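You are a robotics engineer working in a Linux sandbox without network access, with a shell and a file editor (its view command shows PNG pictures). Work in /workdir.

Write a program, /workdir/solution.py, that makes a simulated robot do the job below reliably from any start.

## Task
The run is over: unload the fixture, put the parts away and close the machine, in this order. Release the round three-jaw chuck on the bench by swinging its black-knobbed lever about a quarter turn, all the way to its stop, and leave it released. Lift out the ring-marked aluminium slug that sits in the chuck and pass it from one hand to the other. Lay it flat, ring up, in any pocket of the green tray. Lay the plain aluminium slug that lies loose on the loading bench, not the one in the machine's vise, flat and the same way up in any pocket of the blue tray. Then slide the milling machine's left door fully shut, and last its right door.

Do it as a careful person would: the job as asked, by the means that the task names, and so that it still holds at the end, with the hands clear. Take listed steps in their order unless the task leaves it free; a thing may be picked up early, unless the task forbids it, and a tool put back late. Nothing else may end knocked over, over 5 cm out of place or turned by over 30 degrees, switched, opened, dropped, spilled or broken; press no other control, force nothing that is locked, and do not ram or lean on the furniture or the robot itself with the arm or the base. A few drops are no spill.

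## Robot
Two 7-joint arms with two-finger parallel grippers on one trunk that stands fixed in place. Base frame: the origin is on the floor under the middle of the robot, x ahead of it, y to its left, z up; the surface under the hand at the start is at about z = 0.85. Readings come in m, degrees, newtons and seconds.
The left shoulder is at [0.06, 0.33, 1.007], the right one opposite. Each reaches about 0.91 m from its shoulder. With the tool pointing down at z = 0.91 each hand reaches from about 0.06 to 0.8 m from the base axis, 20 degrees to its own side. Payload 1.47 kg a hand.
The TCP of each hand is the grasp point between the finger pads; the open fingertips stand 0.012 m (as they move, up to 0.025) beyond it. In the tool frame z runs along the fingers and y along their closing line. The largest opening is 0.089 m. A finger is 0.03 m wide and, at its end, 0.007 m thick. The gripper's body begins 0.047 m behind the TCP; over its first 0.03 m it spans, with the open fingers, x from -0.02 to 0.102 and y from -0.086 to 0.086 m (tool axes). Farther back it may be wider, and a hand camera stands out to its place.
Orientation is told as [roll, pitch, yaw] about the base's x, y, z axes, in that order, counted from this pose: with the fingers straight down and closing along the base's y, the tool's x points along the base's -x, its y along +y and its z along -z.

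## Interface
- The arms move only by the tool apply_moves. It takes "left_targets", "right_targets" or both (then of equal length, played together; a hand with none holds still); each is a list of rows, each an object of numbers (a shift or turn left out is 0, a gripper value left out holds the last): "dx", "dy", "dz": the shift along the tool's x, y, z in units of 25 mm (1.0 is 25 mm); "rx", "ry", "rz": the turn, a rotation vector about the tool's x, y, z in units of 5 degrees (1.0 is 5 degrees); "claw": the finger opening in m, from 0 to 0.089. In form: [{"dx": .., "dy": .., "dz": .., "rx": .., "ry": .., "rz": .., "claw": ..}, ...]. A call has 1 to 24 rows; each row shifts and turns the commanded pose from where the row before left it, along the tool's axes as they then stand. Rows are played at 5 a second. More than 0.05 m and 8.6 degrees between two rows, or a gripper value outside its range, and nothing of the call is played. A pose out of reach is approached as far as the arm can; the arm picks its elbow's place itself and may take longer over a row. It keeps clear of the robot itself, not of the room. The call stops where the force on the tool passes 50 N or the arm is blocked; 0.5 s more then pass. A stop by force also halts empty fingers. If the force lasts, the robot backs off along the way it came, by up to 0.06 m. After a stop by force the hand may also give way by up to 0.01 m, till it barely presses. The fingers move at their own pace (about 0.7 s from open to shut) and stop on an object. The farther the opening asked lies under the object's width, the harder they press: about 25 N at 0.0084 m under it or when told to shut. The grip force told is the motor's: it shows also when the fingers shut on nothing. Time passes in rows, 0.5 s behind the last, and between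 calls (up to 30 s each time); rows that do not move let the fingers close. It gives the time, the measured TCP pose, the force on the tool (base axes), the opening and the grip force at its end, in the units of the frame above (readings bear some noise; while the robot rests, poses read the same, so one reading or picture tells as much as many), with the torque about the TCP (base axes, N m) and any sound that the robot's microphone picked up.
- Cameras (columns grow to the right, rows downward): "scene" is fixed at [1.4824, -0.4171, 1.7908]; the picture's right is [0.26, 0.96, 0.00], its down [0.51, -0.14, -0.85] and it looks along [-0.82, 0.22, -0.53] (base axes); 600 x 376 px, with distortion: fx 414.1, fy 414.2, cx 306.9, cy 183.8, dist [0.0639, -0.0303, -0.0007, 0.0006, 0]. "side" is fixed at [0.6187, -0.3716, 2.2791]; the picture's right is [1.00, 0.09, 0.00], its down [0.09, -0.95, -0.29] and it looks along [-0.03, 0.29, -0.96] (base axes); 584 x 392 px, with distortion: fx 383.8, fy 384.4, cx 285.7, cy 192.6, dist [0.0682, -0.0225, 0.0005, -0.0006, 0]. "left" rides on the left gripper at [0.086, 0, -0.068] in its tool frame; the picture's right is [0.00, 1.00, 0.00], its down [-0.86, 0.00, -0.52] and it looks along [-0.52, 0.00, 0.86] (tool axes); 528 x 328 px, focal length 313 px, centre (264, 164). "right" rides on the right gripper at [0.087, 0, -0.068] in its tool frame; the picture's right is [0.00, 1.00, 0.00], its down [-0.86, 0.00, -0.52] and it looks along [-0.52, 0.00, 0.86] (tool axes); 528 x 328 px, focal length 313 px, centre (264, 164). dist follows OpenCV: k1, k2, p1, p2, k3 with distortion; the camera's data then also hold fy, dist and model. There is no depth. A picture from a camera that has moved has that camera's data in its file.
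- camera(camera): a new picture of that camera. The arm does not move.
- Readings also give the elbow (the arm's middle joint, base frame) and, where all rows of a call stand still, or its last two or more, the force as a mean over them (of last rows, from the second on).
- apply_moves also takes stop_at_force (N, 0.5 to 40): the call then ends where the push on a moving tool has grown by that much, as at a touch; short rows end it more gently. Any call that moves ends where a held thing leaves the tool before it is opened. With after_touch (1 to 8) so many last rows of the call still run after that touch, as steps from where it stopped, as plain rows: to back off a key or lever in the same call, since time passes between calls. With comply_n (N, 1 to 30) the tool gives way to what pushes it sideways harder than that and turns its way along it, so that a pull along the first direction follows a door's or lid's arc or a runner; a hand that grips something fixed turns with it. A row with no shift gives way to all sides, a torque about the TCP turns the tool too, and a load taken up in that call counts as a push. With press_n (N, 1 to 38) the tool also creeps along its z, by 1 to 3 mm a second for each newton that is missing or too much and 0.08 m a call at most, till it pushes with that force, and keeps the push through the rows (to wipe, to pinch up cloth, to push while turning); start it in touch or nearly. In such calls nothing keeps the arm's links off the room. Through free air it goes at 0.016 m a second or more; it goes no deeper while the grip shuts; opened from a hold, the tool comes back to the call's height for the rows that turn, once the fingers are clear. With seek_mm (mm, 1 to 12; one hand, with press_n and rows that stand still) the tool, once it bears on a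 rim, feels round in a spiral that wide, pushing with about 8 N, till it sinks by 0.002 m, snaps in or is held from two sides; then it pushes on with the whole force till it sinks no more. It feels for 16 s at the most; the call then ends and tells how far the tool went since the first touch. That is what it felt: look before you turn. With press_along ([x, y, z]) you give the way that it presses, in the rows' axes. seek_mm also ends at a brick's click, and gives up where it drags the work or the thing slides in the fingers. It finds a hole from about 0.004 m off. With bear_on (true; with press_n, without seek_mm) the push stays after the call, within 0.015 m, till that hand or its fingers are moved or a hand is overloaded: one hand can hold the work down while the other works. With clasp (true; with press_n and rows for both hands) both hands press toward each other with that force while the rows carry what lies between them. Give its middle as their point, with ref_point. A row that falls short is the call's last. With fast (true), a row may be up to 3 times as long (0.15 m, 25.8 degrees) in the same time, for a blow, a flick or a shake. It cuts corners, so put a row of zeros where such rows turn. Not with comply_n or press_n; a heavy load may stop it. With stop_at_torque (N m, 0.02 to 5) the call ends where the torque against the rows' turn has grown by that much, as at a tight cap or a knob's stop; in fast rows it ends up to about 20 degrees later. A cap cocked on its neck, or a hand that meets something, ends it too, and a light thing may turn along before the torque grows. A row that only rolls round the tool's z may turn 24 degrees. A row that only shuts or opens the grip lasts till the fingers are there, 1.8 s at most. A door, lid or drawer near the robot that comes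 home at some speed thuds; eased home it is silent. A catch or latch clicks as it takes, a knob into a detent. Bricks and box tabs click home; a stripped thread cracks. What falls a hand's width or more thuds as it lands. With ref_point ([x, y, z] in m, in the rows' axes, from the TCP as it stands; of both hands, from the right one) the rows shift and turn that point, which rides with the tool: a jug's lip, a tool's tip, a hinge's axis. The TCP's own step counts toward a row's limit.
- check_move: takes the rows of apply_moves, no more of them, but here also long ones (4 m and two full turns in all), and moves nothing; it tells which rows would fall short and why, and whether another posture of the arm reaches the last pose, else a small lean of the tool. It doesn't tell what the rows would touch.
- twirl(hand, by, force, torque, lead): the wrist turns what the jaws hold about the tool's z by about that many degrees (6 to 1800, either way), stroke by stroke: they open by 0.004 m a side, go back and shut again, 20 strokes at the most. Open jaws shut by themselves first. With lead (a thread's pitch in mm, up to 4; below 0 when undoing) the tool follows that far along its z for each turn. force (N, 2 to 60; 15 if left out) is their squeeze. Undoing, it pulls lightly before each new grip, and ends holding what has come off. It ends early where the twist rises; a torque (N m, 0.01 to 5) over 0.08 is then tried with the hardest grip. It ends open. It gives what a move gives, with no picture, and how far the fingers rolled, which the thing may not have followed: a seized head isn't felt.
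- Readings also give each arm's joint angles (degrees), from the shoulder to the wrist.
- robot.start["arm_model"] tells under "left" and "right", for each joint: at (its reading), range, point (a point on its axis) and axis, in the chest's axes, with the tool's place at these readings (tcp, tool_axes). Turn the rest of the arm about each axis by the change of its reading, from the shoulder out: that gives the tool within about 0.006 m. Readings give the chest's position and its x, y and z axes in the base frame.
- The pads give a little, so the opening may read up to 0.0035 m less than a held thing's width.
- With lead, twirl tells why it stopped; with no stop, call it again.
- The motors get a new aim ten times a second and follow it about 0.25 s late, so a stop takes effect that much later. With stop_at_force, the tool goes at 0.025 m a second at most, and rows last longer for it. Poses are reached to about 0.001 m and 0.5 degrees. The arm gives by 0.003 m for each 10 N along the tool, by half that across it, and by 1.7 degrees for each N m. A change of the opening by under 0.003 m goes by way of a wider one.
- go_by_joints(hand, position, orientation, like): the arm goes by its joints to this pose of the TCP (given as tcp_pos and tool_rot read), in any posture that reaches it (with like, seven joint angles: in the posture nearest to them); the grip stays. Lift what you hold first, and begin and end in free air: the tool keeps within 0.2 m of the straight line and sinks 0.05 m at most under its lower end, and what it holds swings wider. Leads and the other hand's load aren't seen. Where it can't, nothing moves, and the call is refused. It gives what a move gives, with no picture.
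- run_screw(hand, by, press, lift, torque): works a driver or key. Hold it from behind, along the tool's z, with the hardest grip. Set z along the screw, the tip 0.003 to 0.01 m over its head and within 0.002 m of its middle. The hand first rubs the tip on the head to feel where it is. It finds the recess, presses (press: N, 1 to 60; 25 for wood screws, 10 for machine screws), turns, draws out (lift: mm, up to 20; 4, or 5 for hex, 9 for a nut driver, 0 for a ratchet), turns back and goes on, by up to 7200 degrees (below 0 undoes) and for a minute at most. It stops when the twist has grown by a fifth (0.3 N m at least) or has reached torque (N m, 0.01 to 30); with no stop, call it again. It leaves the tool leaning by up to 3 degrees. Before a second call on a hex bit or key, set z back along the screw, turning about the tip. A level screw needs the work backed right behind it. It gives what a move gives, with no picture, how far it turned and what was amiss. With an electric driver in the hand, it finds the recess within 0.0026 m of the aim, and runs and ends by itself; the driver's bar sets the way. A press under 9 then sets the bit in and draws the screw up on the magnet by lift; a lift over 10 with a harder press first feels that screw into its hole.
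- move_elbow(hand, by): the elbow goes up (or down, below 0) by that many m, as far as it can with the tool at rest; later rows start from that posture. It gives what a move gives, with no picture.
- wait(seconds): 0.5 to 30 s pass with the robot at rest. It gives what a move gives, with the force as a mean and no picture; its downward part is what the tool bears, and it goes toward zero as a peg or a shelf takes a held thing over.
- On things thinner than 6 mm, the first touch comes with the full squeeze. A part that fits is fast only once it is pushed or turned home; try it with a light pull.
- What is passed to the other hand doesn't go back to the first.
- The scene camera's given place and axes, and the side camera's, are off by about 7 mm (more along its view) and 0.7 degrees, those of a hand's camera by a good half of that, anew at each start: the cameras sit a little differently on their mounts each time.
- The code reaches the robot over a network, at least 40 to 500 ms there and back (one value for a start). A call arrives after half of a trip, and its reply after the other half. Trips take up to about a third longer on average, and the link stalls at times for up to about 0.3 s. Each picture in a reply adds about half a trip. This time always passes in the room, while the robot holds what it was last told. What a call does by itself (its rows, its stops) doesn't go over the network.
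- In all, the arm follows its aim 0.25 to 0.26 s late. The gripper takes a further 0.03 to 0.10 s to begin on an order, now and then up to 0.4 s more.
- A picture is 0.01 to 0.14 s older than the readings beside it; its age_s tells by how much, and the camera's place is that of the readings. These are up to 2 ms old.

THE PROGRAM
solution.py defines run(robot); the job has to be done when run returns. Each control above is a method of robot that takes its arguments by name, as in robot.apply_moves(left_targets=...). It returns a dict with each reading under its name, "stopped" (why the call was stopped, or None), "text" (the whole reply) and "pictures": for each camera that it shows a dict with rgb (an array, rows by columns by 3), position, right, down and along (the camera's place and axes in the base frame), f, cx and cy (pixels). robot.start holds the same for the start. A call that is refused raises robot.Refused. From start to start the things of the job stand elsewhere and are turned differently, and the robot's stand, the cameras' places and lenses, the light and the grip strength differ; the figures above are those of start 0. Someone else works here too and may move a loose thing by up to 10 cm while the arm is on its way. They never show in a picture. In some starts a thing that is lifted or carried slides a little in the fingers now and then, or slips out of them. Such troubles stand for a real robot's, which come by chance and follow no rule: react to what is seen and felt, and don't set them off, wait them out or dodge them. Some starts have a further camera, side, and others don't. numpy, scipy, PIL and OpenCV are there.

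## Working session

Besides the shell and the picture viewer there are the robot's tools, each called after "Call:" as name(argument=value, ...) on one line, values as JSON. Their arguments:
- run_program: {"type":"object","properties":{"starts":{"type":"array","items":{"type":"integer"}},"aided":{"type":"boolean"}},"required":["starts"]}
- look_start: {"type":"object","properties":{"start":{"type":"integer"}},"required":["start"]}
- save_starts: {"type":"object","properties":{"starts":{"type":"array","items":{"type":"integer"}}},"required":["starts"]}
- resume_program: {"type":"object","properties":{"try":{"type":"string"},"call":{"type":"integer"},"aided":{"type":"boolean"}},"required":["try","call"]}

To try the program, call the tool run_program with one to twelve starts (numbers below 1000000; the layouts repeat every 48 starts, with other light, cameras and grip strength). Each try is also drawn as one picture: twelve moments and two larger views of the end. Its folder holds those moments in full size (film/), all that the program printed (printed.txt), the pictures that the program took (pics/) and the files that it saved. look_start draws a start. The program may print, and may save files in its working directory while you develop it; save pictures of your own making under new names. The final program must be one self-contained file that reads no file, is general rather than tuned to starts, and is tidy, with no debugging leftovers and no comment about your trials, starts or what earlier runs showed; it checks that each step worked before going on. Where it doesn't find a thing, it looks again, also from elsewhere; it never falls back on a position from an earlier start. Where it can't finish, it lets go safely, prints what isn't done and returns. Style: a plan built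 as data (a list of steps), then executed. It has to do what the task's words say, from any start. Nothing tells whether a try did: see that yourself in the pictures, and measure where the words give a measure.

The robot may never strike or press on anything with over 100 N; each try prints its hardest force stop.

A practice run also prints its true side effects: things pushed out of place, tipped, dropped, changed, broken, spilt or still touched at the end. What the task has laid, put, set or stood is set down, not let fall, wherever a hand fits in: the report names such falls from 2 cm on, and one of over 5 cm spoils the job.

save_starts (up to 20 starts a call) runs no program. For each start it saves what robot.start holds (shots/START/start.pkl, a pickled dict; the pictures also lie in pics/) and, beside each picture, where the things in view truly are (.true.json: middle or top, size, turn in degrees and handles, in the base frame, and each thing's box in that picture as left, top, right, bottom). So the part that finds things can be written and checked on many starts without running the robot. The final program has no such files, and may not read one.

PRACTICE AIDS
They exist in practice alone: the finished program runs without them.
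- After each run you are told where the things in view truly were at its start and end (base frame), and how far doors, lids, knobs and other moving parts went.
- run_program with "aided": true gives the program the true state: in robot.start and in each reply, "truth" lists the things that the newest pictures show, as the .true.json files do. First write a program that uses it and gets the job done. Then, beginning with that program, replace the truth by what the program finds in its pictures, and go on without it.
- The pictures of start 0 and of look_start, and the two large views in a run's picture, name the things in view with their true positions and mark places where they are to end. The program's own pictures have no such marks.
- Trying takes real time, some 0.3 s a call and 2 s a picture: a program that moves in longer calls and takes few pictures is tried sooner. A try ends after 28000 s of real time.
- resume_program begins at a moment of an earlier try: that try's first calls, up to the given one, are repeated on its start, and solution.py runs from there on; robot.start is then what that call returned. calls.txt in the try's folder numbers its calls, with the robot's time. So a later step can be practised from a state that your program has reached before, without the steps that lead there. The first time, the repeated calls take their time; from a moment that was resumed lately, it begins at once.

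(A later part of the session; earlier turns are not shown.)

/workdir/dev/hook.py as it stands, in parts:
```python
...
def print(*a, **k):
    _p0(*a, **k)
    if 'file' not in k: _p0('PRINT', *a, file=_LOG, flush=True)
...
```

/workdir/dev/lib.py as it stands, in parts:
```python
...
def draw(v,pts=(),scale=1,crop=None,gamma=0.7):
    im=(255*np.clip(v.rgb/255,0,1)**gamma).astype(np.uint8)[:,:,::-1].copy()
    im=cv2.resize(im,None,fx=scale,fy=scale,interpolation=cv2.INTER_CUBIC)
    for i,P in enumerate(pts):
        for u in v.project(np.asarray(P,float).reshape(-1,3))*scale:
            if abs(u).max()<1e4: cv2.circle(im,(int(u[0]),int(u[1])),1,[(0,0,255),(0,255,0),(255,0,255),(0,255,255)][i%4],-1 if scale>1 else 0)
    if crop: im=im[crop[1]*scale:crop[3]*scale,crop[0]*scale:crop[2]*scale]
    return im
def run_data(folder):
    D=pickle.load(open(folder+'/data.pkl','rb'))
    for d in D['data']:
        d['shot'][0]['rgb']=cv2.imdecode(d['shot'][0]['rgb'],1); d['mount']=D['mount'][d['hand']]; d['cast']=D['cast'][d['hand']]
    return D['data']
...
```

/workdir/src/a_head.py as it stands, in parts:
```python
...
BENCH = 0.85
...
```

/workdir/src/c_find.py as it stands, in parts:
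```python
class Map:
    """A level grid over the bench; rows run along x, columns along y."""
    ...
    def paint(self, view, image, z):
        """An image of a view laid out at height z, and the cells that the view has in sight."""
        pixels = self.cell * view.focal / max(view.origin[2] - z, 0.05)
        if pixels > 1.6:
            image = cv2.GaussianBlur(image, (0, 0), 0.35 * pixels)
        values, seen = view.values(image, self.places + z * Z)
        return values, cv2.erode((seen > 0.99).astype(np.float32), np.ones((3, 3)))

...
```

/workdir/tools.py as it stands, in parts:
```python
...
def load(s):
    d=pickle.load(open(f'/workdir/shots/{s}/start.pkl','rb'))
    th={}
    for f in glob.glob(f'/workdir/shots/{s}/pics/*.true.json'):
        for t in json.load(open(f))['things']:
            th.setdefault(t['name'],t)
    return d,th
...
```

View /workdir/v/a.png

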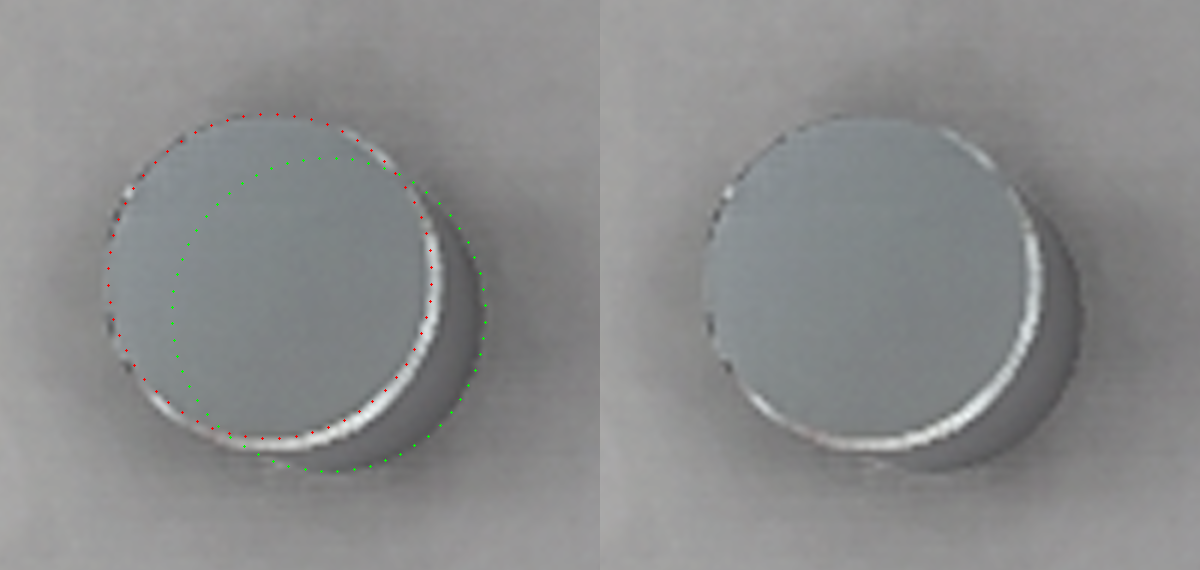

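```bash
cd /workdir && for s in 7 4 2; do grep -E 'shut_door|door|handle' runs/012_start$s/log.txt | cut -c1-200 | sed 's/the force on the tool/F/'; echo; done; cat runs/012_start7/printed.txt | tail -5; ls runs/012_start7
```

```text
95 travel<travel<find_handles l t 148.5 [0.4901 0.2998 1.1799] F [-1.3, -0.1, 0.5] w 0.0879 q [3, -45, 0, 148, -51, 17, 53]  
96 travel<travel<travel<find_handle l t 150.5 [0.5351 0.25   1.1898] F [0.5, -0.2, -0.2] w 0.0882 q [18, -32, 0, 140, -103, 35, 109]  
97 travel<travel<travel<find_handle l t 151.8 [0.5801 0.2    1.2003] F [0.4, 0.1, -0.3] w 0.0882 q [30, -15, 1, 134, -119, 62, 130]  
99 travel<travel<find_handles l t 153.6 [0.5799 0.2904 1.1997] F [-0.3, 0.3, 0.3] w 0.0882 q [12, -25, -1, 139, -147, 40, 150]  
100 travel<travel<find_handles l t 160.4 [0.5799 0.3801 1.1996] F [-0.1, 0.3, 0.0] w 0.0884 q [-57, -37, 43, 141, 158, 42, -135]  
102 travel<find_handles l t 163.2 [0.5802 0.559  1.2003] F [-0.7, 0.1, -0.6] w 0.0884 q [-45, -4, 0, 123, 112, 73, -125]  
* handle [0.87  0.308 1.11 ] 0.446
104 travel<travel<find_handles r t 167.1 [ 0.4902 -0.2996  1.1802] F [0.0, 0.9, 0.0] w 0.0882 q [3, -44, 1, 148, -50, 18, 53]  
105 travel<travel<travel<find_handle r t 169.1 [ 0.5352 -0.2496  1.1896] F [0.4, 0.8, 0.9] w 0.0882 q [18, -32, 0, 140, -103, 35, 109]  
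106 travel<travel<travel<find_handle r t 170.4 [ 0.5802 -0.2     1.2002] F [0.2, -0.1, -0.8] w 0.0882 q [30, -15, 0, 134, -119, 63, 129]  
108 travel<travel<find_handles r t 172.1 [ 0.5803 -0.2906  1.1999] F [-0.5, -0.4, 0.3] w 0.0882 q [12, -25, -2, 139, -147, 40, 149]  
109 travel<travel<find_handles r t 178.9 [ 0.5805 -0.38    1.1998] F [-0.7, 0.2, 0.9] w 0.0882 q [-57, -37, 44, 141, 159, 42, -135]  
111 travel<find_handles r t 181.0 [ 0.5802 -0.5608  1.2   ] F [0.2, 0.4, 0.4] w 0.0882 q [-43, -3, -1, 123, 112, 73, -125]  
* handle [ 0.8744 -0.4558  1.11  ] 0.723
113 travel<travel<shut_door l t 185.1 [0.6515 0.4359 1.1678] F [-0.2, -0.2, 0.1] w 0.0885 q [-17, -7, 0, 124, 130, 37, -136]  
114 travel<travel<travel<shut_door l t 190.3 [0.6868 0.3736 1.152 ] F [-0.3, -0.5, -0.2] w 0.088 q [50, 49, -93, 118, -37, -69, 76]  
115 travel<travel<travel<shut_door l t 193.0 [0.7218 0.3121 1.136 ] F [-0.2, 0.4, 0.6] w 0.0882 q [2, 10, -1, 123, 0, -34, 0]  
116 claw<shut_door l t 194.1 [0.722 0.312 1.136] F [-0.4, 0.0, 0.7] w 0.0652 q [2, 10, -1, 123, 0, -34, 0]  
117 go<shut_door l t 195.5 [0.8121 0.3103 1.1204] F [0.6, 1.0, -0.1] w 0.0652 q [1, 27, 0, 101, 0, -28, 1]  
118 go<shut_door l t 198.2 [0.8598 0.3082 1.1125] F [-0.2, -0.2, -0.6] w 0.0652 q [1, 36, 0, 87, 0, -24, 1]  
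119 claw<shut_door l t 199.4 [0.859  0.3137 1.1123] F [-1.4, 3.5, -0.5] w 0.0285 q [1, 36, 0, 87, 0, -24, 1]  
* handle width 0.029 [-1.4  3.5 -0.5]
120 claw<shut_door l t 200.9 [0.859  0.3138 1.1122] F [0.1, 0.4, -0.2] w 0.0343 q [1, 36, 0, 87, 0, -24, 1]  
121 shut_door l t 215.0 [ 0.8628 -0.0202  1.1119] F [4.4, 9.8, 0.7] w 0.0363 q [24, 55, -2, 54, 2, -10, -1]  
122 shut_door l t 218.8 [ 0.8645 -0.036   1.1121] F [0.8, 3.1, 0.0] w 0.0347 q [25, 58, -1, 49, 1, -7, -1] stopped in row 16 (left hand): F changed by as much as was asked; the com
* door left [0.0035 0.0034 0.0003] stopped in row 16 (left hand): F changed by as much as was asked; the commanded pose now l
123 go<shut_door l t 219.8 [ 0.8635 -0.0341  1.1123] F [0.6, 0.6, -0.4] w 0.0342 q [24, 58, 0, 50, 1, -8, -1]  
124 claw<shut_door l t 220.9 [ 0.8636 -0.0339  1.1122] F [-0.9, -0.3, 0.2] w 0.042 q [24, 58, 0, 50, 1, -8, -1]  
125 go<shut_door l t 224.3 [ 0.8207 -0.0123  1.1213] F [0.0, 0.0, 0.2] w 0.042 q [23, 43, 1, 74, 1, -18, -1]  
126 go<shut_door l t 225.9 [0.6849 0.0464 1.1464] F [0.0, 0.1, -1.2] w 0.042 q [23, 13, 1, 117, 1, -30, -1]  
127 claw<shut_door l t 227.2 [0.6849 0.0465 1.1477] F [-0.4, 0.5, 0.2] w 0.088 q [22, 13, 2, 117, 0, -30, 0]  
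129 travel<travel<park<shut_door l t 229.4 [0.5421 0.2237 1.1542] F [0.4, 0.5, 0.2] w 0.088 q [12, -29, 0, 141, 5, 13, -3]  
130 travel<travel<park<shut_door l t 231.3 [0.4002 0.4005 1.1605] F [0.7, -0.2, 0.4] w 0.088 q [-15, -47, 0, 135, 9, 62, -18]  
131 travel<travel<shut_door r t 232.9 [ 0.6549 -0.4969  1.168 ] F [0.2, 0.2, 0.4] w 0.0882 q [-22, -4, 0, 120, 130, 37, -135]  
132 travel<travel<travel<shut_door r t 237.9 [ 0.6917 -0.465   1.152 ] F [-0.8, -0.3, -0.4] w 0.0882 q [39, 47, -88, 114, -37, -66, 74]  
133 travel<travel<travel<shut_door r t 240.7 [ 0.7282 -0.4331  1.1356] F [0.0, -0.5, -0.2] w 0.0882 q [-8, 13, 0, 120, 0, -33, 0]  
134 claw<shut_door r t 241.8 [ 0.7284 -0.4334  1.1361] F [1.2, 0.6, -0.6] w 0.0651 q [-8, 12, 0, 120, 0, -33, 0]  
135 go<shut_door r t 243.0 [ 0.8161 -0.4476  1.1207] F [0.0, -1.3, 0.7] w 0.0651 q [-8, 29, 0, 98, -1, -27, 1]  
136 go<shut_door r t 245.7 [ 0.865  -0.4529  1.1108] F [0.4, 0.8, 0.2] w 0.0651 q [-8, 39, 0, 82, 0, -22, 1]  
137 claw<shut_door r t 247.1 [ 0.8649 -0.4515  1.1106] F [-0.2, 3.2, -0.6] w 0.0284 q [-7, 39, -1, 83, 0, -22, 1]  
* handle width 0.028 [-0.2  3.2 -0.6]
138 claw<shut_door r t 248.2 [ 0.8646 -0.4534  1.1114] F [0.1, 0.2, -0.1] w 0.034 q [-8, 39, -1, 82, 0, -22, 1]  
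139 shut_door r t 262.1 [ 0.8665 -0.1342  1.1112] F [0.5, -11.3, 0.8] w 0.0363 q [14, 43, 0, 77, 3, -20, -3]  
140 shut_door r t 267.5 [ 0.8673 -0.0998  1.1114] F [-0.4, -21.4, -0.4] w 0.0378 q [15, 45, 0, 73, 2, -18, -3]  
* door right [ 0.0024  0.0073 -0.0004] None
141 go<shut_door r t 268.4 [ 0.8673 -0.1002  1.1116] F [0.5, -17.9, -0.5] w 0.0377 q [15, 45, 1, 73, 1, -18, -2]  
142 claw<shut_door r t 270.3 [ 0.8675 -0.1018  1.1114] F [0.3, -0.1, -0.5] w 0.0424 q [15, 45, 1, 73, 2, -18, -3]  
143 go<shut_door r t 271.9 [ 0.8546 -0.1015  1.1129] F [-0.3, -1.6, -0.2] w 0.0424 q [12, 42, 5, 78, 0, -20, -2] stopped in row 1 (right hand): F changed by as much as was asked; t
PRINT Stopped: the right hand did not arrive (stopped in row 1 (right hand): F changed by as much as was asked; the commanded pose now lies on the row's line, as far along as the t

96 travel<travel<find_handles l t 168.7 [0.4898 0.2997 1.1797] F [-0.3, 0.0, -0.6] w 0.0885 q [4, -45, 0, 148, -52, 18, 54]  
97 travel<travel<travel<find_handle l t 170.8 [0.5351 0.2496 1.19  ] F [0.1, 0.0, 0.6] w 0.0885 q [18, -32, 0, 140, -103, 35, 109]  
98 travel<travel<travel<find_handle l t 172.3 [0.5799 0.2002 1.2   ] F [-0.1, 0.5, 0.1] w 0.0885 q [30, -15, 0, 134, -119, 62, 129]  
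100 travel<travel<find_handles l t 174.5 [0.5797 0.2898 1.1994] F [0.7, -0.3, 0.4] w 0.0885 q [9, -25, 0, 139, -148, 39, 151]  
101 travel<travel<find_handles l t 181.5 [0.5799 0.3797 1.1999] F [-0.2, -0.5, 0.6] w 0.0885 q [-57, -37, 43, 141, 159, 42, -135]  
103 travel<find_handles l t 183.9 [0.5804 0.5604 1.1995] F [0.0, 0.1, 1.2] w 0.0885 q [-43, -4, -1, 123, 112, 73, -125]  
* handle [0.8738 0.3613 1.11  ] 0.572
105 travel<travel<find_handles r t 188.3 [ 0.4903 -0.2992  1.1798] F [0.0, 0.2, -0.1] w 0.0879 q [4, -44, 0, 148, -51, 18, 53]  
106 travel<travel<travel<find_handle r t 190.4 [ 0.5354 -0.2493  1.1897] F [-0.4, 0.5, 0.3] w 0.0879 q [18, -32, 0, 140, -103, 35, 109]  
107 travel<travel<travel<find_handle r t 191.9 [ 0.5801 -0.1997  1.2002] F [-0.5, 0.3, 0.0] w 0.0879 q [30, -15, 1, 134, -120, 62, 130]  
109 travel<travel<find_handles r t 194.0 [ 0.5803 -0.29    1.2003] F [0.0, -0.9, -0.5] w 0.0879 q [9, -25, 1, 139, -148, 39, 151]  
110 travel<travel<find_handles r t 201.1 [ 0.5801 -0.3798  1.1996] F [-1.2, 1.4, 0.0] w 0.0879 q [-58, -38, 44, 141, 159, 42, -134]  
112 travel<find_handles r t 203.7 [ 0.5796 -0.5608  1.1993] F [-0.2, 1.8, 1.1] w 0.0879 q [-44, -3, 0, 123, 112, 73, -125]  
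* handle [ 0.8744 -0.405   1.11  ] 0.780
114 travel<travel<shut_door l t 207.4 [0.653  0.4578 1.1677] F [-0.2, -0.2, -0.2] w 0.0885 q [-19, -6, 0, 122, 131, 37, -136]  
115 travel<travel<travel<shut_door l t 212.5 [0.6895 0.4064 1.1517] F [-0.3, -0.7, 0.4] w 0.0885 q [46, 49, -91, 117, -36, -68, 75]  
116 travel<travel<travel<shut_door l t 215.4 [0.726  0.3557 1.1363] F [-0.1, 0.1, 0.1] w 0.0885 q [-1, 11, 0, 122, -1, -33, 0]  
117 claw<shut_door l t 216.6 [0.7261 0.3557 1.1364] F [0.7, 0.1, 0.7] w 0.065 q [-1, 11, 0, 122, -1, -33, 0]  
118 go<shut_door l t 218.2 [0.8144 0.3605 1.123 ] F [-0.3, 1.6, 0.1] w 0.065 q [-2, 27, 0, 100, 0, -28, 0]  
119 go<shut_door l t 221.0 [0.8633 0.3599 1.111 ] F [-0.1, -0.1, 0.6] w 0.065 q [-1, 37, 0, 86, 0, -24, 0]  
120 claw<shut_door l t 222.4 [0.863  0.3626 1.1103] F [-1.4, 2.2, -0.3] w 0.0284 q [-1, 37, -1, 86, 0, -24, 0]  
* handle width 0.028 [-1.4  2.2 -0.3]
121 claw<shut_door l t 224.4 [0.8632 0.3625 1.1103] F [0.6, -0.9, -0.9] w 0.0345 q [-1, 37, -1, 86, 0, -24, 0]  
122 shut_door l t 238.7 [0.8691 0.0366 1.1098] F [0.5, 11.2, 0.5] w 0.0366 q [20, 51, 0, 63, 2, -15, -2]  
123 shut_door l t 243.7 [0.8685 0.0117 1.1104] F [-0.3, 3.4, -1.2] w 0.0346 q [23, 53, -2, 59, 3, -12, -1] stopped in row 21 (left hand): F changed by as much as was asked; the com
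* door left [ 0.0039 -0.0004 -0.0014] stopped in row 21 (left hand): F changed by as much as was asked; the commanded pose now l
124 go<shut_door l t 244.9 [0.8681 0.0136 1.1103] F [-0.1, 0.0, 0.1] w 0.0345 q [21, 53, 1, 59, 1, -13, -2]  
125 claw<shut_door l t 246.1 [0.8682 0.0137 1.1102] F [0.2, 0.3, 0.7] w 0.0425 q [21, 53, 1, 59, 1, -13, -2]  
126 go<shut_door l t 248.9 [0.8212 0.0324 1.1198] F [0.6, 0.3, 0.7] w 0.0425 q [21, 39, 0, 81, 2, -21, -2]  
127 go<shut_door l t 250.7 [0.6863 0.0842 1.1454] F [-0.3, 0.5, 0.2] w 0.0425 q [19, 11, 2, 120, 0, -31, 0]  
128 claw<shut_door l t 252.1 [0.6863 0.0853 1.1455] F [-1.5, -1.0, -0.3] w 0.0879 q [19, 11, 2, 120, 0, -31, 0]  
130 travel<travel<park<shut_door l t 255.2 [0.5433 0.2424 1.1528] F [0.8, 0.6, 0.1] w 0.0879 q [11, -30, -1, 142, 4, 12, -3]  
131 travel<travel<park<shut_door l t 257.2 [0.4003 0.3998 1.1607] F [0.6, -0.2, -0.1] w 0.0879 q [-15, -47, 0, 135, 9, 62, -18]  
132 travel<travel<shut_door r t 258.9 [ 0.6536 -0.4753  1.1679] F [1.0, -0.6, 0.2] w 0.0883 q [-21, -5, 1, 122, 130, 37, -135]  
133 travel<travel<travel<shut_door r t 264.1 [ 0.6911 -0.433   1.1521] F [0.8, 1.1, -0.1] w 0.0878 q [43, 48, -90, 115, -37, -67, 75]  
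134 travel<travel<travel<shut_door r t 267.6 [ 0.727  -0.3912  1.136 ] F [0.2, -0.1, -0.2] w 0.0878 q [-4, 11, 0, 121, 0, -33, 0]  
135 claw<shut_door r t 269.0 [ 0.7271 -0.3914  1.1359] F [0.2, 0.5, -0.9] w 0.0654 q [-4, 11, 0, 121, 0, -33, 0]  
136 go<shut_door r t 270.6 [ 0.8154 -0.3977  1.1205] F [0.7, 0.3, -0.1] w 0.0654 q [-4, 28, 0, 99, 0, -28, 0]  
137 go<shut_door r t 273.5 [ 0.8636 -0.405   1.1112] F [0.4, -0.6, -0.2] w 0.0654 q [-6, 38, 0, 85, -1, -23, 0]  
138 claw<shut_door r t 274.9 [ 0.8634 -0.4029  1.1105] F [0.3, 2.1, -0.9] w 0.0284 q [-6, 38, 0, 85, -1, -23, 0]  
* handle width 0.028 [ 0.3  2.1 -0.9]
139 claw<shut_door r t 276.4 [ 0.8637 -0.4046  1.1104] F [1.1, 0.1, 0.4] w 0.0341 q [-5, 38, 0, 85, 0, -24, 0]  
140 shut_door r t 290.6 [ 0.8688 -0.0827  1.1137] F [1.3, -10.1, -1.1] w 0.036 q [16, 46, 1, 70, 1, -16, -3]  
141 shut_door r t 296.2 [ 0.8673 -0.0524  1.1136] F [-0.3, -3.0, 0.2] w 0.0347 q [20, 49, -1, 66, 3, -16, -2] stopped in row 24 (right hand): F changed by as much as was asked; the
* door right [0.0023 0.0031 0.0019] stopped in row 24 (right hand): F changed by as much as was asked; the commanded pose now 
142 go<shut_door r t 297.9 [ 0.8676 -0.0554  1.113 ] F [0.2, -0.1, -0.8] w 0.0345 q [18, 48, 1, 67, 1, -16, -3]  
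143 claw<shut_door r t 299.9 [ 0.8675 -0.0543  1.113 ] F [-0.3, 0.3, -0.6] w 0.0423 q [18, 48, 1, 67, 2, -15, -2]  
144 go<shut_door r t 302.7 [ 0.8203 -0.0724  1.122 ] F [-0.8, 0.8, -0.5] w 0.0423 q [17, 36, 2, 86, 1, -23, -2]  
145 go<shut_door r t 304.6 [ 0.6797 -0.1148  1.1498] F [0.7, -0.7, 0.2] w 0.0423 q [18, 8, 2, 123, 3, -32, -2]  
146 claw<shut_door r t 306.4 [ 0.6801 -0.1148  1.1499] F [-0.3, -0.4, -0.8] w 0.0881 q [18, 8, 2, 123, 3, -32, -2]  
148 travel<travel<park<shut_door r t 309.5 [ 0.5409 -0.2574  1.1551] F [0.2, 0.5, -1.0] w 0.0887 q [9, -31, 0, 142, 6, 12, -4]  
149 travel<travel<park<shut_door r t 311.4 [ 0.4006 -0.4001  1.1606] F [-0.3, -0.3, 0.2] w 0.088 q [-15, -47, 0, 135, 8, 62, -18]  

88 travel<travel<find_handles l t 137.5 [0.4903 0.2991 1.1807] F [-0.2, 0.3, 0.0] w 0.0883 q [3, -44, 1, 148, -51, 18, 54]  
89 travel<travel<travel<find_handle l t 139.4 [0.5352 0.249  1.1901] F [-0.9, -0.7, -0.9] w 0.0883 q [19, -32, 0, 140, -103, 35, 109]  
90 travel<travel<travel<find_handle l t 140.9 [0.5806 0.1997 1.2004] F [-0.3, 0.1, -0.3] w 0.0883 q [30, -15, 0, 134, -120, 63, 130]  
92 travel<travel<find_handles l t 142.3 [0.5804 0.2899 1.2002] F [0.0, -0.3, 0.2] w 0.0883 q [12, -25, -2, 139, -148, 40, 149]  
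93 travel<travel<find_handles l t 149.1 [0.5798 0.3801 1.1998] F [-0.1, 0.2, 0.7] w 0.0883 q [-57, -37, 44, 141, 159, 42, -135]  
95 travel<find_handles l t 151.1 [0.5794 0.5605 1.1994] F [-0.5, 0.8, -0.2] w 0.0883 q [-44, -4, 0, 123, 112, 73, -125]  
* handle [0.8757 0.461  1.11  ] 0.580
97 travel<travel<find_handles r t 155.6 [ 0.4903 -0.2995  1.1806] F [0.1, 0.1, -0.1] w 0.0884 q [3, -45, 0, 148, -51, 18, 53]  
98 travel<travel<travel<find_handle r t 157.5 [ 0.5356 -0.2501  1.1905] F [-0.3, 1.0, 0.6] w 0.0884 q [18, -32, 0, 140, -103, 35, 109]  
99 travel<travel<travel<find_handle r t 159.0 [ 0.5803 -0.1999  1.1999] F [0.8, 0.0, -0.2] w 0.0884 q [29, -15, 1, 134, -120, 62, 130]  
101 travel<travel<find_handles r t 160.5 [ 0.5796 -0.2904  1.1998] F [0.0, 0.0, 0.1] w 0.0884 q [9, -25, 1, 139, -147, 39, 150]  
102 travel<travel<find_handles r t 167.2 [ 0.5801 -0.3801  1.2001] F [0.3, 0.0, 0.3] w 0.0884 q [-57, -37, 43, 141, 158, 42, -135]  
104 travel<find_handles r t 169.1 [ 0.5802 -0.5616  1.2006] F [-0.3, -0.4, 1.2] w 0.0884 q [-44, -3, 0, 123, 111, 73, -125]  
* handle [ 0.8775 -0.305   1.11  ] 0.816
106 travel<travel<shut_door l t 172.1 [0.6545 0.4983 1.1674] F [1.0, -0.8, 0.7] w 0.0883 q [-22, -4, 0, 120, 130, 37, -135]  
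107 travel<travel<travel<shut_door l t 177.3 [0.6918 0.4685 1.1515] F [0.0, -0.3, -0.1] w 0.0883 q [38, 47, -88, 113, -37, -66, 74]  
108 travel<travel<travel<shut_door l t 179.9 [0.73   0.4384 1.1359] F [0.2, 0.1, -0.1] w 0.0883 q [-8, 13, 0, 119, 0, -33, 0]  
109 claw<shut_door l t 180.9 [0.7301 0.438  1.1361] F [-0.3, -0.9, 0.4] w 0.0652 q [-8, 13, 0, 119, 0, -33, 0]  
110 go<shut_door l t 182.1 [0.8169 0.4503 1.1208] F [-0.9, -0.1, 0.6] w 0.0652 q [-9, 29, 0, 97, -1, -27, 1]  
111 go<shut_door l t 184.8 [0.8657 0.459  1.1109] F [0.4, -0.2, 0.0] w 0.0652 q [-8, 40, -1, 82, 0, -22, 0]  
112 claw<shut_door l t 186.0 [0.8652 0.4609 1.1112] F [-0.8, 2.9, -0.1] w 0.0282 q [-8, 40, -1, 82, 0, -22, 0]  
* handle width 0.028 [-0.8  2.9 -0.1]
113 claw<shut_door l t 187.0 [0.8652 0.4583 1.1111] F [-0.5, 0.1, -0.2] w 0.034 q [-9, 40, 0, 82, 0, -22, 1]  
114 shut_door l t 200.8 [0.8701 0.1391 1.1115] F [-2.8, 10.7, 0.1] w 0.0365 q [14, 43, 0, 76, 3, -19, -3]  
115 shut_door l t 206.2 [0.8696 0.1101 1.1116] F [0.4, 2.7, 0.0] w 0.0347 q [15, 45, 0, 73, 3, -18, -3] stopped in row 24 (left hand): F changed by as much as was asked; the comman
* door left [ 0.0035 -0.0009 -0.0002] stopped in row 24 (left hand): F changed by as much as was asked; the commanded pose now l
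116 go<shut_door l t 206.9 [0.87   0.1105 1.1117] F [0.1, -0.2, -0.1] w 0.0342 q [14, 45, 2, 73, 1, -18, -3]  
117 claw<shut_door l t 207.9 [0.8692 0.1112 1.1119] F [-0.3, 0.9, -1.2] w 0.0426 q [14, 45, 2, 73, 1, -18, -3]  
118 go<shut_door l t 210.5 [0.822  0.1267 1.1213] F [0.3, -0.2, 0.2] w 0.0426 q [13, 34, 2, 90, 2, -25, -3]  
119 go<shut_door l t 212.2 [0.683  0.1613 1.1447] F [-0.1, -0.3, -0.4] w 0.0426 q [11, 6, 3, 126, 0, -33, 0]  
120 claw<shut_door l t 213.8 [0.683  0.1616 1.1448] F [-0.2, -0.6, 0.1] w 0.0879 q [11, 6, 3, 126, 0, -33, 0]  
122 travel<travel<park<shut_door l t 216.4 [0.5422 0.2801 1.1525] F [-0.7, -0.3, 1.0] w 0.0879 q [6, -31, 0, 143, 8, 13, -7]  
123 travel<travel<park<shut_door l t 218.1 [0.4003 0.3995 1.1597] F [0.0, -0.1, -0.9] w 0.0879 q [-15, -47, 0, 135, 9, 62, -18]  
124 travel<travel<shut_door r t 219.6 [ 0.6553 -0.4342  1.1676] F [0.6, 0.4, 0.1] w 0.0884 q [-17, -7, 1, 123, 130, 37, -136]  
125 travel<travel<travel<shut_door r t 224.6 [ 0.6922 -0.3717  1.1517] F [0.3, 0.6, 0.6] w 0.0884 q [49, 49, -92, 116, -37, -68, 76]  
126 travel<travel<travel<shut_door r t 227.2 [ 0.7302 -0.3096  1.1363] F [0.3, -0.1, 0.2] w 0.0884 q [2, 12, 0, 121, 0, -33, 0]  
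127 claw<shut_door r t 228.2 [ 0.7303 -0.3095  1.1362] F [0.0, -0.9, -0.6] w 0.0649 q [2, 12, 0, 121, 0, -33, 0]  
128 go<shut_door r t 229.4 [ 0.817  -0.3083  1.1211] F [0.3, 0.1, 0.3] w 0.0649 q [1, 28, 0, 100, 0, -28, 1]  
129 go<shut_door r t 232.1 [ 0.8697 -0.3048  1.1098] F [-0.5, 0.3, -0.2] w 0.0649 q [2, 38, -1, 84, 0, -23, 0]  
130 claw<shut_door r t 233.2 [ 0.8699 -0.3043  1.1097] F [-1.1, -0.7, 0.4] w 0.0285 q [2, 39, -1, 84, 0, -23, 0]  
* handle width 0.029 [-1.1 -0.7  0.4]
131 claw<shut_door r t 234.4 [ 0.8699 -0.3043  1.1097] F [0.5, 0.2, -0.8] w 0.034 q [2, 39, -1, 84, 0, -23, 0]  
132 shut_door r t 248.3 [0.8704 0.0177 1.1125] F [1.8, -10.4, 0.9] w 0.0367 q [24, 58, -1, 50, 2, -9, -1]  
133 shut_door r t 252.0 [0.8702 0.0473 1.1128] F [1.5, 0.1, 0.0] w 0.0345 q [25, 64, -1, 39, 1, -4, 0] stopped in row 16 (right hand): F changed by as much as was asked; the comman
* door right [0.0017 0.0039 0.0011] stopped in row 16 (right hand): F changed by as much as was asked; the commanded pose now 
134 go<shut_door r t 252.8 [0.8701 0.0427 1.1126] F [0.5, 0.0, -0.5] w 0.0342 q [24, 62, 0, 42, 1, -4, -1]  
135 claw<shut_door r t 253.8 [0.8701 0.0426 1.1128] F [-0.4, 0.2, 0.1] w 0.042 q [24, 62, 0, 42, 1, -4, -1]  
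136 go<shut_door r t 256.3 [0.8245 0.0233 1.1215] F [0.1, 0.1, -0.3] w 0.042 q [24, 45, 0, 71, 1, -17, -1]  
137 go<shut_door r t 258.6 [ 0.6945 -0.0353  1.1486] F [1.2, -0.2, 0.4] w 0.042 q [23, 15, 1, 113, 1, -29, -1]  
138 claw<shut_door r t 259.9 [ 0.6946 -0.0353  1.1488] F [-0.1, -0.7, 0.2] w 0.0877 q [23, 15, 1, 113, 1, -29, -1]  
140 travel<travel<park<shut_door r t 261.6 [ 0.5471 -0.2178  1.1538] F [-0.1, -0.1, 0.9] w 0.0877 q [13, -28, 0, 140, 5, 11, -2]  
141 travel<travel<park<shut_door r t 263.4 [ 0.4002 -0.4003  1.1596] F [-0.1, 0.0, -0.3] w 0.0877 q [-15, -47, 0, 135, 9, 62, -18]  

Trying again: the left hand did not arrive (stopped in row 3 (left hand): the force on the tool changed by as much as was asked; the commanded pose now lies on the row's line, as far along as the tool got).
Stopped: the right hand did not arrive (stopped in row 1 (right hand): the force on the tool changed by as much as was asked; the commanded pose now lies on the row's line, as far along as the tool got). Not done: shut the right door.
calls.txt
data.pkl
film
film.png
log.txt
pics
printed.txt
solution.py
```

```bash
cd /workdir && cat > dev/t5.py <<'E'
from dev.lib import *
d,_=load(0); print(d['arm_model']['left']['range'])
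ims=[]
for s in (7,2):
    D=run_data('runs/012_start%d'%s)
    views=[V(D[i]) for i in (0,1,2,3,7)]
    m=Map(); img=np.zeros(m.places.shape,np.float32)
    for v in views:
        rgb,seen=m.paint(v,v.rgb,BENCH+0.01); img[seen>0]=rgb[seen>0]
    room=m.room(views[2:],True)
    a=(255*np.clip(img/255,0,1)**0.7).astype(np.uint8)[::-1,::-1,::-1]
    b=cv2.applyColorMap(np.clip(room/0.1*255,0,255).astype(np.uint8),cv2.COLORMAP_VIRIDIS)[::-1,::-1]
    ims.append(np.hstack([a,b]))
cv2.imwrite('v/a.png',np.vstack(ims))
E
python -m dev.t5
```

```text
[[-175.0, 175.0], [-116.0, 118.0], [-175.0, 175.0], [-3.0, 181.0], [-175.0, 175.0], [-95.0, 178.0], [-175.0, 175.0]]
```

View /workdir/v/a.png

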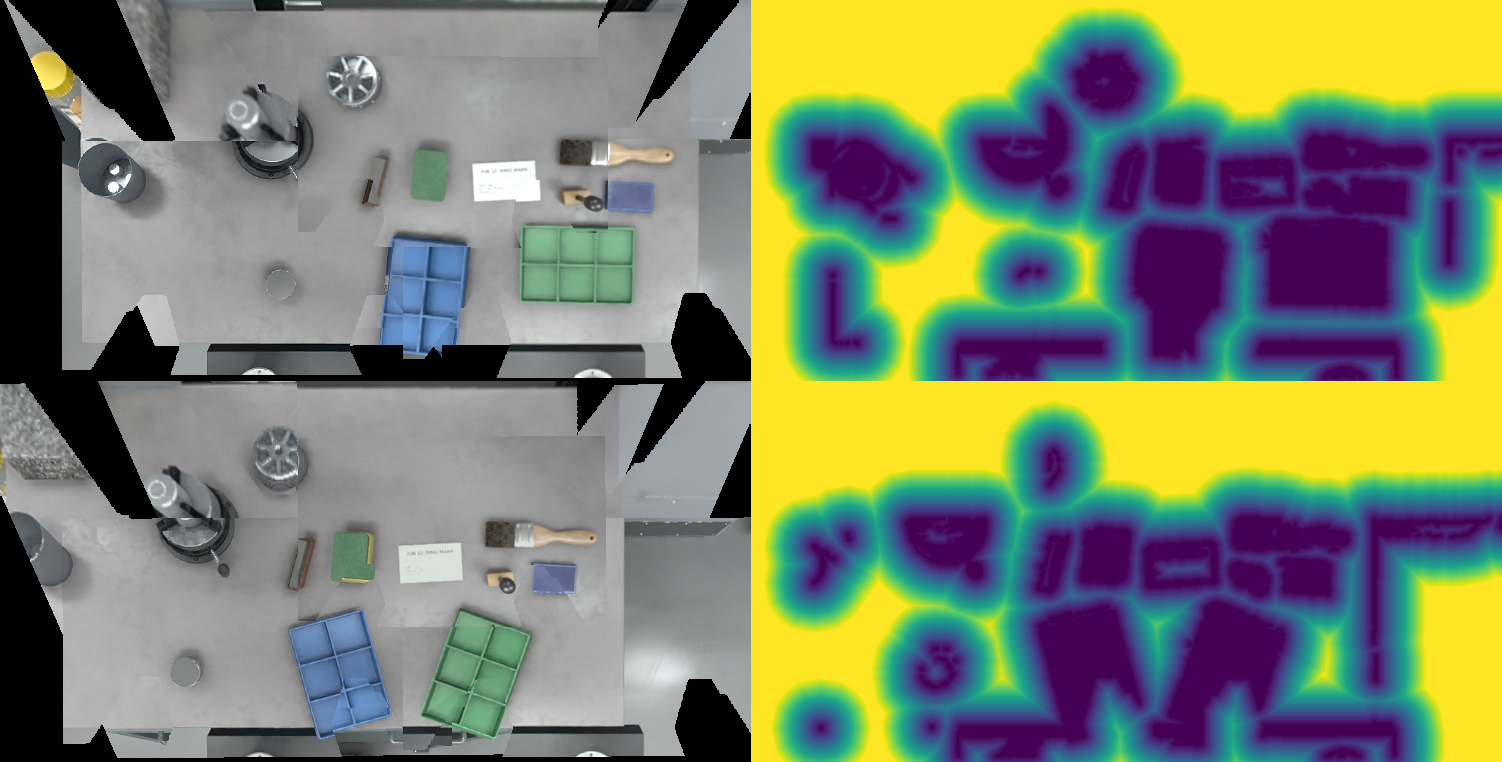

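```bash
cd /workdir && sed -n '24,62p' runs/012_start7/log.txt | grep -v ' pic \|^\*' | cut -c1-135; python - <<'E'
from dev.lib import *
seen={}
for s in (0,7,1):
    d,th=load(s)
    for n,t in th.items():
        if n not in seen: seen[n]=1; print(s,n,{k:v for k,v in t.items() if k in('centre','size','foot_top_z','top_z','now','shut_open')})
E
python -m dev.t_door runs/012_start{2,4,5,6,7,9,10,11} 2>&1 | tail -20
```

```text
17 travel<travel<look_down<meeting_ r t 37.8 [ 0.4756 -0.1949  1.1733] F [0.6, 0.2, -0.4] w 0.0888 q [24, -28, 0, 121, -14, 59, 27]  
18 travel<travel<look_down<meeting_ r t 39.2 [ 0.5805 -0.0502  1.1272] F [-0.4, 0.2, -0.3] w 0.0888 q [30, 2, 2, 98, -20, 54, 42]  
20 claw<hand_over<pass_slug r t 42.0 [ 0.581  -0.05    1.1271] F [-0.6, -0.2, 0.4] w 0.08 q [30, 2, 2, 98, -20, 54, 42]  
21 travel<hand_over<pass_slug r t 45.7 [ 0.706  -0.2102  0.9903] F [-1.1, 0.0, 0.0] w 0.08 q [-11, 65, 4, 35, 61, 107, -104]  
22 claw<locate<hand_over<pass_slug l t 47.0 [0.5804 0.4209 0.9912] F [-0.6, 0.4, -0.1] w 0.0885 q [-4, 10, -5, 100, 0, 69, -74]  
23 travel<locate<hand_over<pass_slu l t 49.4 [0.6409 0.3097 0.993 ] F [-0.3, -0.3, 1.0] w 0.0885 q [2, 21, 0, 85, 0, 73, 3]  
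25 go<pick<hand_over<pass_slug l t 50.6 [0.6461 0.3102 0.9934] F [-0.3, -0.3, -0.3] w 0.0885 q [2, 22, 0, 83, 0, 74, 2]  
26 go<pick<hand_over<pass_slug l t 53.8 [0.646  0.3104 0.9296] F [0.2, -0.7, 0.9] w 0.0885 q [2, 24, 0, 91, 0, 64, 2]  
28 claw<grip_slug<pick<hand_over<pa l t 55.8 [0.646  0.3104 0.9296] F [0.1, 0.1, -0.4] w 0.0581 q [2, 24, 0, 91, 0, 64, 2]  
29 go<pick<hand_over<pass_slug l t 57.2 [0.6468 0.3103 0.9742] F [-0.1, -0.4, -1.9] w 0.0581 q [2, 22, 0, 85, 0, 71, 2]  
31 travel<hand_over<pass_slug l t 59.5 [ 0.6227 -0.0605  0.9753] F [-0.3, 0.7, -1.2] w 0.0581 q [34, 54, 1, 33, 0, 91, 40]  
32 go<hand_over<pass_slug l t 61.3 [ 0.6851 -0.0932  0.9307] F [0.2, 0.3, -2.4] w 0.0581 q [20, 51, 13, 56, 17, 57, 25]  
34 go<hand_over<pass_slug r t 63.2 [ 0.6945 -0.1658  0.9433] F [0.5, 0.5, 0.1] w 0.08 q [-6, 58, 0, 53, 64, 99, -113]  
35 go<hand_over<pass_slug r t 66.2 [ 0.6824 -0.1114  0.9235] F [-0.5, 0.2, 0.4] w 0.08 q [-1, 54, 1, 62, 65, 92, -116]  
36 claw<grip_slug<hand_over<pass_sl r t 68.0 [ 0.6818 -0.1119  0.9229] F [-0.3, 0.7, 0.5] w 0.0578 q [-1, 55, 1, 62, 65, 92, -116]  
37 claw<hand_over<pass_slug l t 69.0 [ 0.6847 -0.0935  0.9306] F [-0.2, 0.2, 0.1] w 0.0706 q [20, 51, 13, 56, 17, 57, 25]  
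38 go<hand_over<pass_slug l t 71.7 [ 0.6827 -0.0688  0.974 ] F [0.4, 0.3, 0.6] w 0.0706 q [18, 46, 13, 57, 18, 62, 24]  
39 rise<pass_slug l t 72.8 [ 0.6838 -0.0681  1.0141] F [-0.4, -0.2, -0.5] w 0.0706 q [19, 47, 13, 49, 17, 68, 27]  
41 go<pass_slug r t 74.1 [ 0.6826 -0.112   0.9002] F [-0.1, 0.2, 0.7] w 0.0578 q [-1, 56, 1, 62, 63, 90, -121]  
42 feel<pass_slug r t 76.6 [ 0.6827 -0.1113  0.8821] F [0.1, -0.7, -0.8] w 0.0578 q [-1, 58, 1, 62, 63, 89, -122] stopped in row 9 (rig
43 claw<pass_slug r t 78.0 [ 0.6822 -0.112   0.882 ] F [0.2, -0.1, -0.8] w 0.0753 q [-1, 57, 1, 62, 63, 89, -123]  
44 rise<pass_slug r t 79.5 [ 0.6824 -0.1123  0.974 ] F [1.2, 0.4, 0.9] w 0.0753 q [-2, 50, 2, 61, 62, 93, -115]  
45 travel<travel<park<pass_slug l t 81.8 [0.542  0.1658 1.0868] F [0.0, -0.3, -0.7] w 0.0706 q [14, -9, 0, 114, 12, 55, 12]  
46 travel<travel<park<pass_slug l t 83.6 [0.3999 0.4002 1.1602] F [-0.5, -0.2, -0.3] w 0.0706 q [-15, -47, 0, 135, 8, 62, -18]  
47 claw<locate<lay<stow r t 84.6 [ 0.6822 -0.1119  0.9746] F [0.0, 0.8, -0.3] w 0.0883 q [-2, 50, 2, 61, 62, 93, -115]  
48 travel<locate<lay<stow r t 87.7 [ 0.6802 -0.1002  0.9749] F [-0.1, 0.2, 0.4] w 0.0883 q [20, 42, 0, 55, 0, 82, 0]  
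0 chuck lever {'centre': [0.539, 0.251, 0.896], 'now': 90.3, 'shut_open': [0.0, 100.0]}
0 ring-marked aluminium slug {'centre': [0.64, 0.31, 0.918], 'size': [0.058, 0.058, 0.03], 'foot_top_z': [0.903, 0.933]}
0 done tray {'size': [0.218, 0.145]}
0 round aluminium slug {'centre': [0.434, 0.463, 0.865], 'size': [0.058, 0.058, 0.03], 'foot_top_z': [0.85, 0.88]}
0 raw tray {'size': [0.218, 0.145]}
0 left sliding door {'centre': [0.969, 0.491, 1.372], 'now': 0.353, 'shut_open': [0.0, 0.353]}
0 right sliding door {'centre': [0.969, -0.627, 1.372], 'now': 0.353, 'shut_open': [0.0, 0.353]}
012_start2 left [-2.35 -2.98] 0.58 other [  67. -300.] 0.17 1.7s
012_start2 right [-0.5 -1. ] 0.82 other [-28.  -6.] 0.30 1.4s
012_start4 left [-4.25 -1.74] 0.57 other [-43. -23.] 0.31 1.6s
012_start4 right [-3.6 -1. ] 0.78 other [117.  42.] 0.32 1.4s
012_start5 left [-2.35  1.5 ] 0.46 other [-28. -13.] 0.27 1.7s
012_start5 right [-3.6  0.5] 0.78 other [112.  48.] 0.36 1.7s
012_start6 left [-5.5 -5. ] 0.43 other [-28. -16.] 0.23 1.6s
012_start6 right [-3.65  2.74] 0.89 other [112.  46.] 0.38 2.0s
012_start7 left [-8. -5.] 0.45 other [-43. -17.] 0.30 1.7s
012_start7 right [-3.65 -1.76] 0.72 other [ -18. -142.] 0.24 1.4s
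012_start9 left [-2.4 -1. ] 0.37 other [-28. -15.] 0.23 2.0s
012_start9 right [-2.4 -1.5] 0.78 other [-63.  40.] 0.28 1.7s
012_start10 left [-3.   0.5] 0.47 other [-28. -13.] 0.29 1.8s
012_start10 right [-4.25 -0.26] 0.69 other [-98. -98.] 0.30 1.5s
012_start11 left [-4.85 -3.24] 0.45 other [-43. -22.] 0.27 1.7s
012_start11 right [-3.  0.] 0.76 other [-103.  -98.] 0.32 1.3s
```

```bash
cd /workdir && python - <<'E'
from dev.lib import *
D=run_data('runs/012_start7')
for n,t in D[-1]['known'].items(): print(n,{k:v for k,v in t.items() if k in('centre','size','foot_top_z','top_z','now')})
ims=[draw(V(d)) for d in D if 'find_handles' in d['tag'] or 'shut_door' in d['tag']]
print(len(ims))
cv2.imwrite('v/a.png',np.vstack([np.hstack(ims[:3]),np.hstack(ims[3:6]),np.hstack([ims[6],ims[6]*0,ims[6]*0])]))
E
```

```text
chuck lever {'centre': [0.582, 0.411, 0.896], 'now': -0.0}
ring-marked aluminium slug {'centre': [0.427, -0.23, 0.87], 'size': [0.058, 0.058, 0.03], 'foot_top_z': [0.855, 0.885]}
done tray {'size': [0.218, 0.145]}
round aluminium slug {'centre': [0.328, 0.04, 0.87], 'size': [0.058, 0.058, 0.03], 'foot_top_z': [0.855, 0.885]}
raw tray {'size': [0.218, 0.145]}
left sliding door {'centre': [0.969, 0.138, 1.372], 'now': -0.0}
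right sliding door {'centre': [0.969, -0.627, 1.372], 'now': 0.353}
left chuck jaw {'centre': [0.614, 0.355, 0.911], 'now': -0.0}
right chuck jaw {'centre': [0.614, 0.265, 0.911], 'now': -0.0}
rear chuck jaw {'centre': [0.692, 0.31, 0.911], 'now': -0.0}
green parts tray {'centre': [0.388, -0.302, 0.859], 'size': [0.226, 0.153, 0.018], 'foot_top_z': [0.85, 0.868]}
inspection stamp {'centre': [0.525, -0.3, 0.885], 'size': [0.052, 0.028, 0.07], 'foot_top_z': [0.85, 0.92]}
ink pad {'centre': [0.525, -0.41, 0.856], 'size': [0.09, 0.06, 0.013], 'foot_top_z': [0.85, 0.863]}
chip brush {'centre': [0.61, -0.38, 0.858], 'size': [0.22, 0.051, 0.017], 'foot_top_z': [0.85, 0.867]}
oilstone {'centre': [0.555, 0.1, 0.862], 'size': [0.1, 0.025, 0.025], 'foot_top_z': [0.85, 0.875]}
spoked aluminium wheel {'centre': [0.755, 0.14, 0.864], 'size': [0.101, 0.101, 0.028], 'foot_top_z': [0.85, 0.878]}
scrap tin {'centre': [0.56, 0.61, 0.88], 'size': [0.096, 0.094, 0.06], 'foot_top_z': [0.85, 0.91]}
gauge plunger knob {'centre': [0.8, 0.59, 1.049], 'now': -0.0}
aluminium offcut {'centre': [0.542, 0.62, 0.861], 'size': [0.022, 0.022, 0.014], 'foot_top_z': [0.854, 0.868]}
sponge {'centre': [0.57, -0.01, 0.866], 'top_z': 0.882}
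blue parts tray {'centre': [0.324, 0.004, 0.859], 'size': [0.226, 0.153, 0.018], 'foot_top_z': [0.85, 0.868]}
dial gauge {'centre': [0.82, 0.59, 0.97], 'size': [0.14, 0.18, 0.24], 'foot_top_z': [0.85, 1.09]}
job card {'centre': [0.555, -0.16, 0.851], 'size': [0.127, 0.076, 0.002], 'foot_top_z': [0.85, 0.852]}
air valve lever {'centre': [0.877, 0.524, 1.24], 'now': 90.0}
dial gauge needle {'centre': [0.788, 0.59, 1.023], 'now': -0.0}
vise switch {'centre': [0.857, -0.615, 1.19], 'now': 0.0}
turn plus button {'centre': [0.861, -0.6, 1.095], 'now': -0.0}
turn minus button {'centre': [0.861, -0.67, 1.095], 'now': -0.0}
work lamp switch {'centre': [0.857, -0.73, 1.19], 'now': 90.0}
cycle start button {'centre': [0.861, -0.6, 1.005], 'now': -0.0}
7
```

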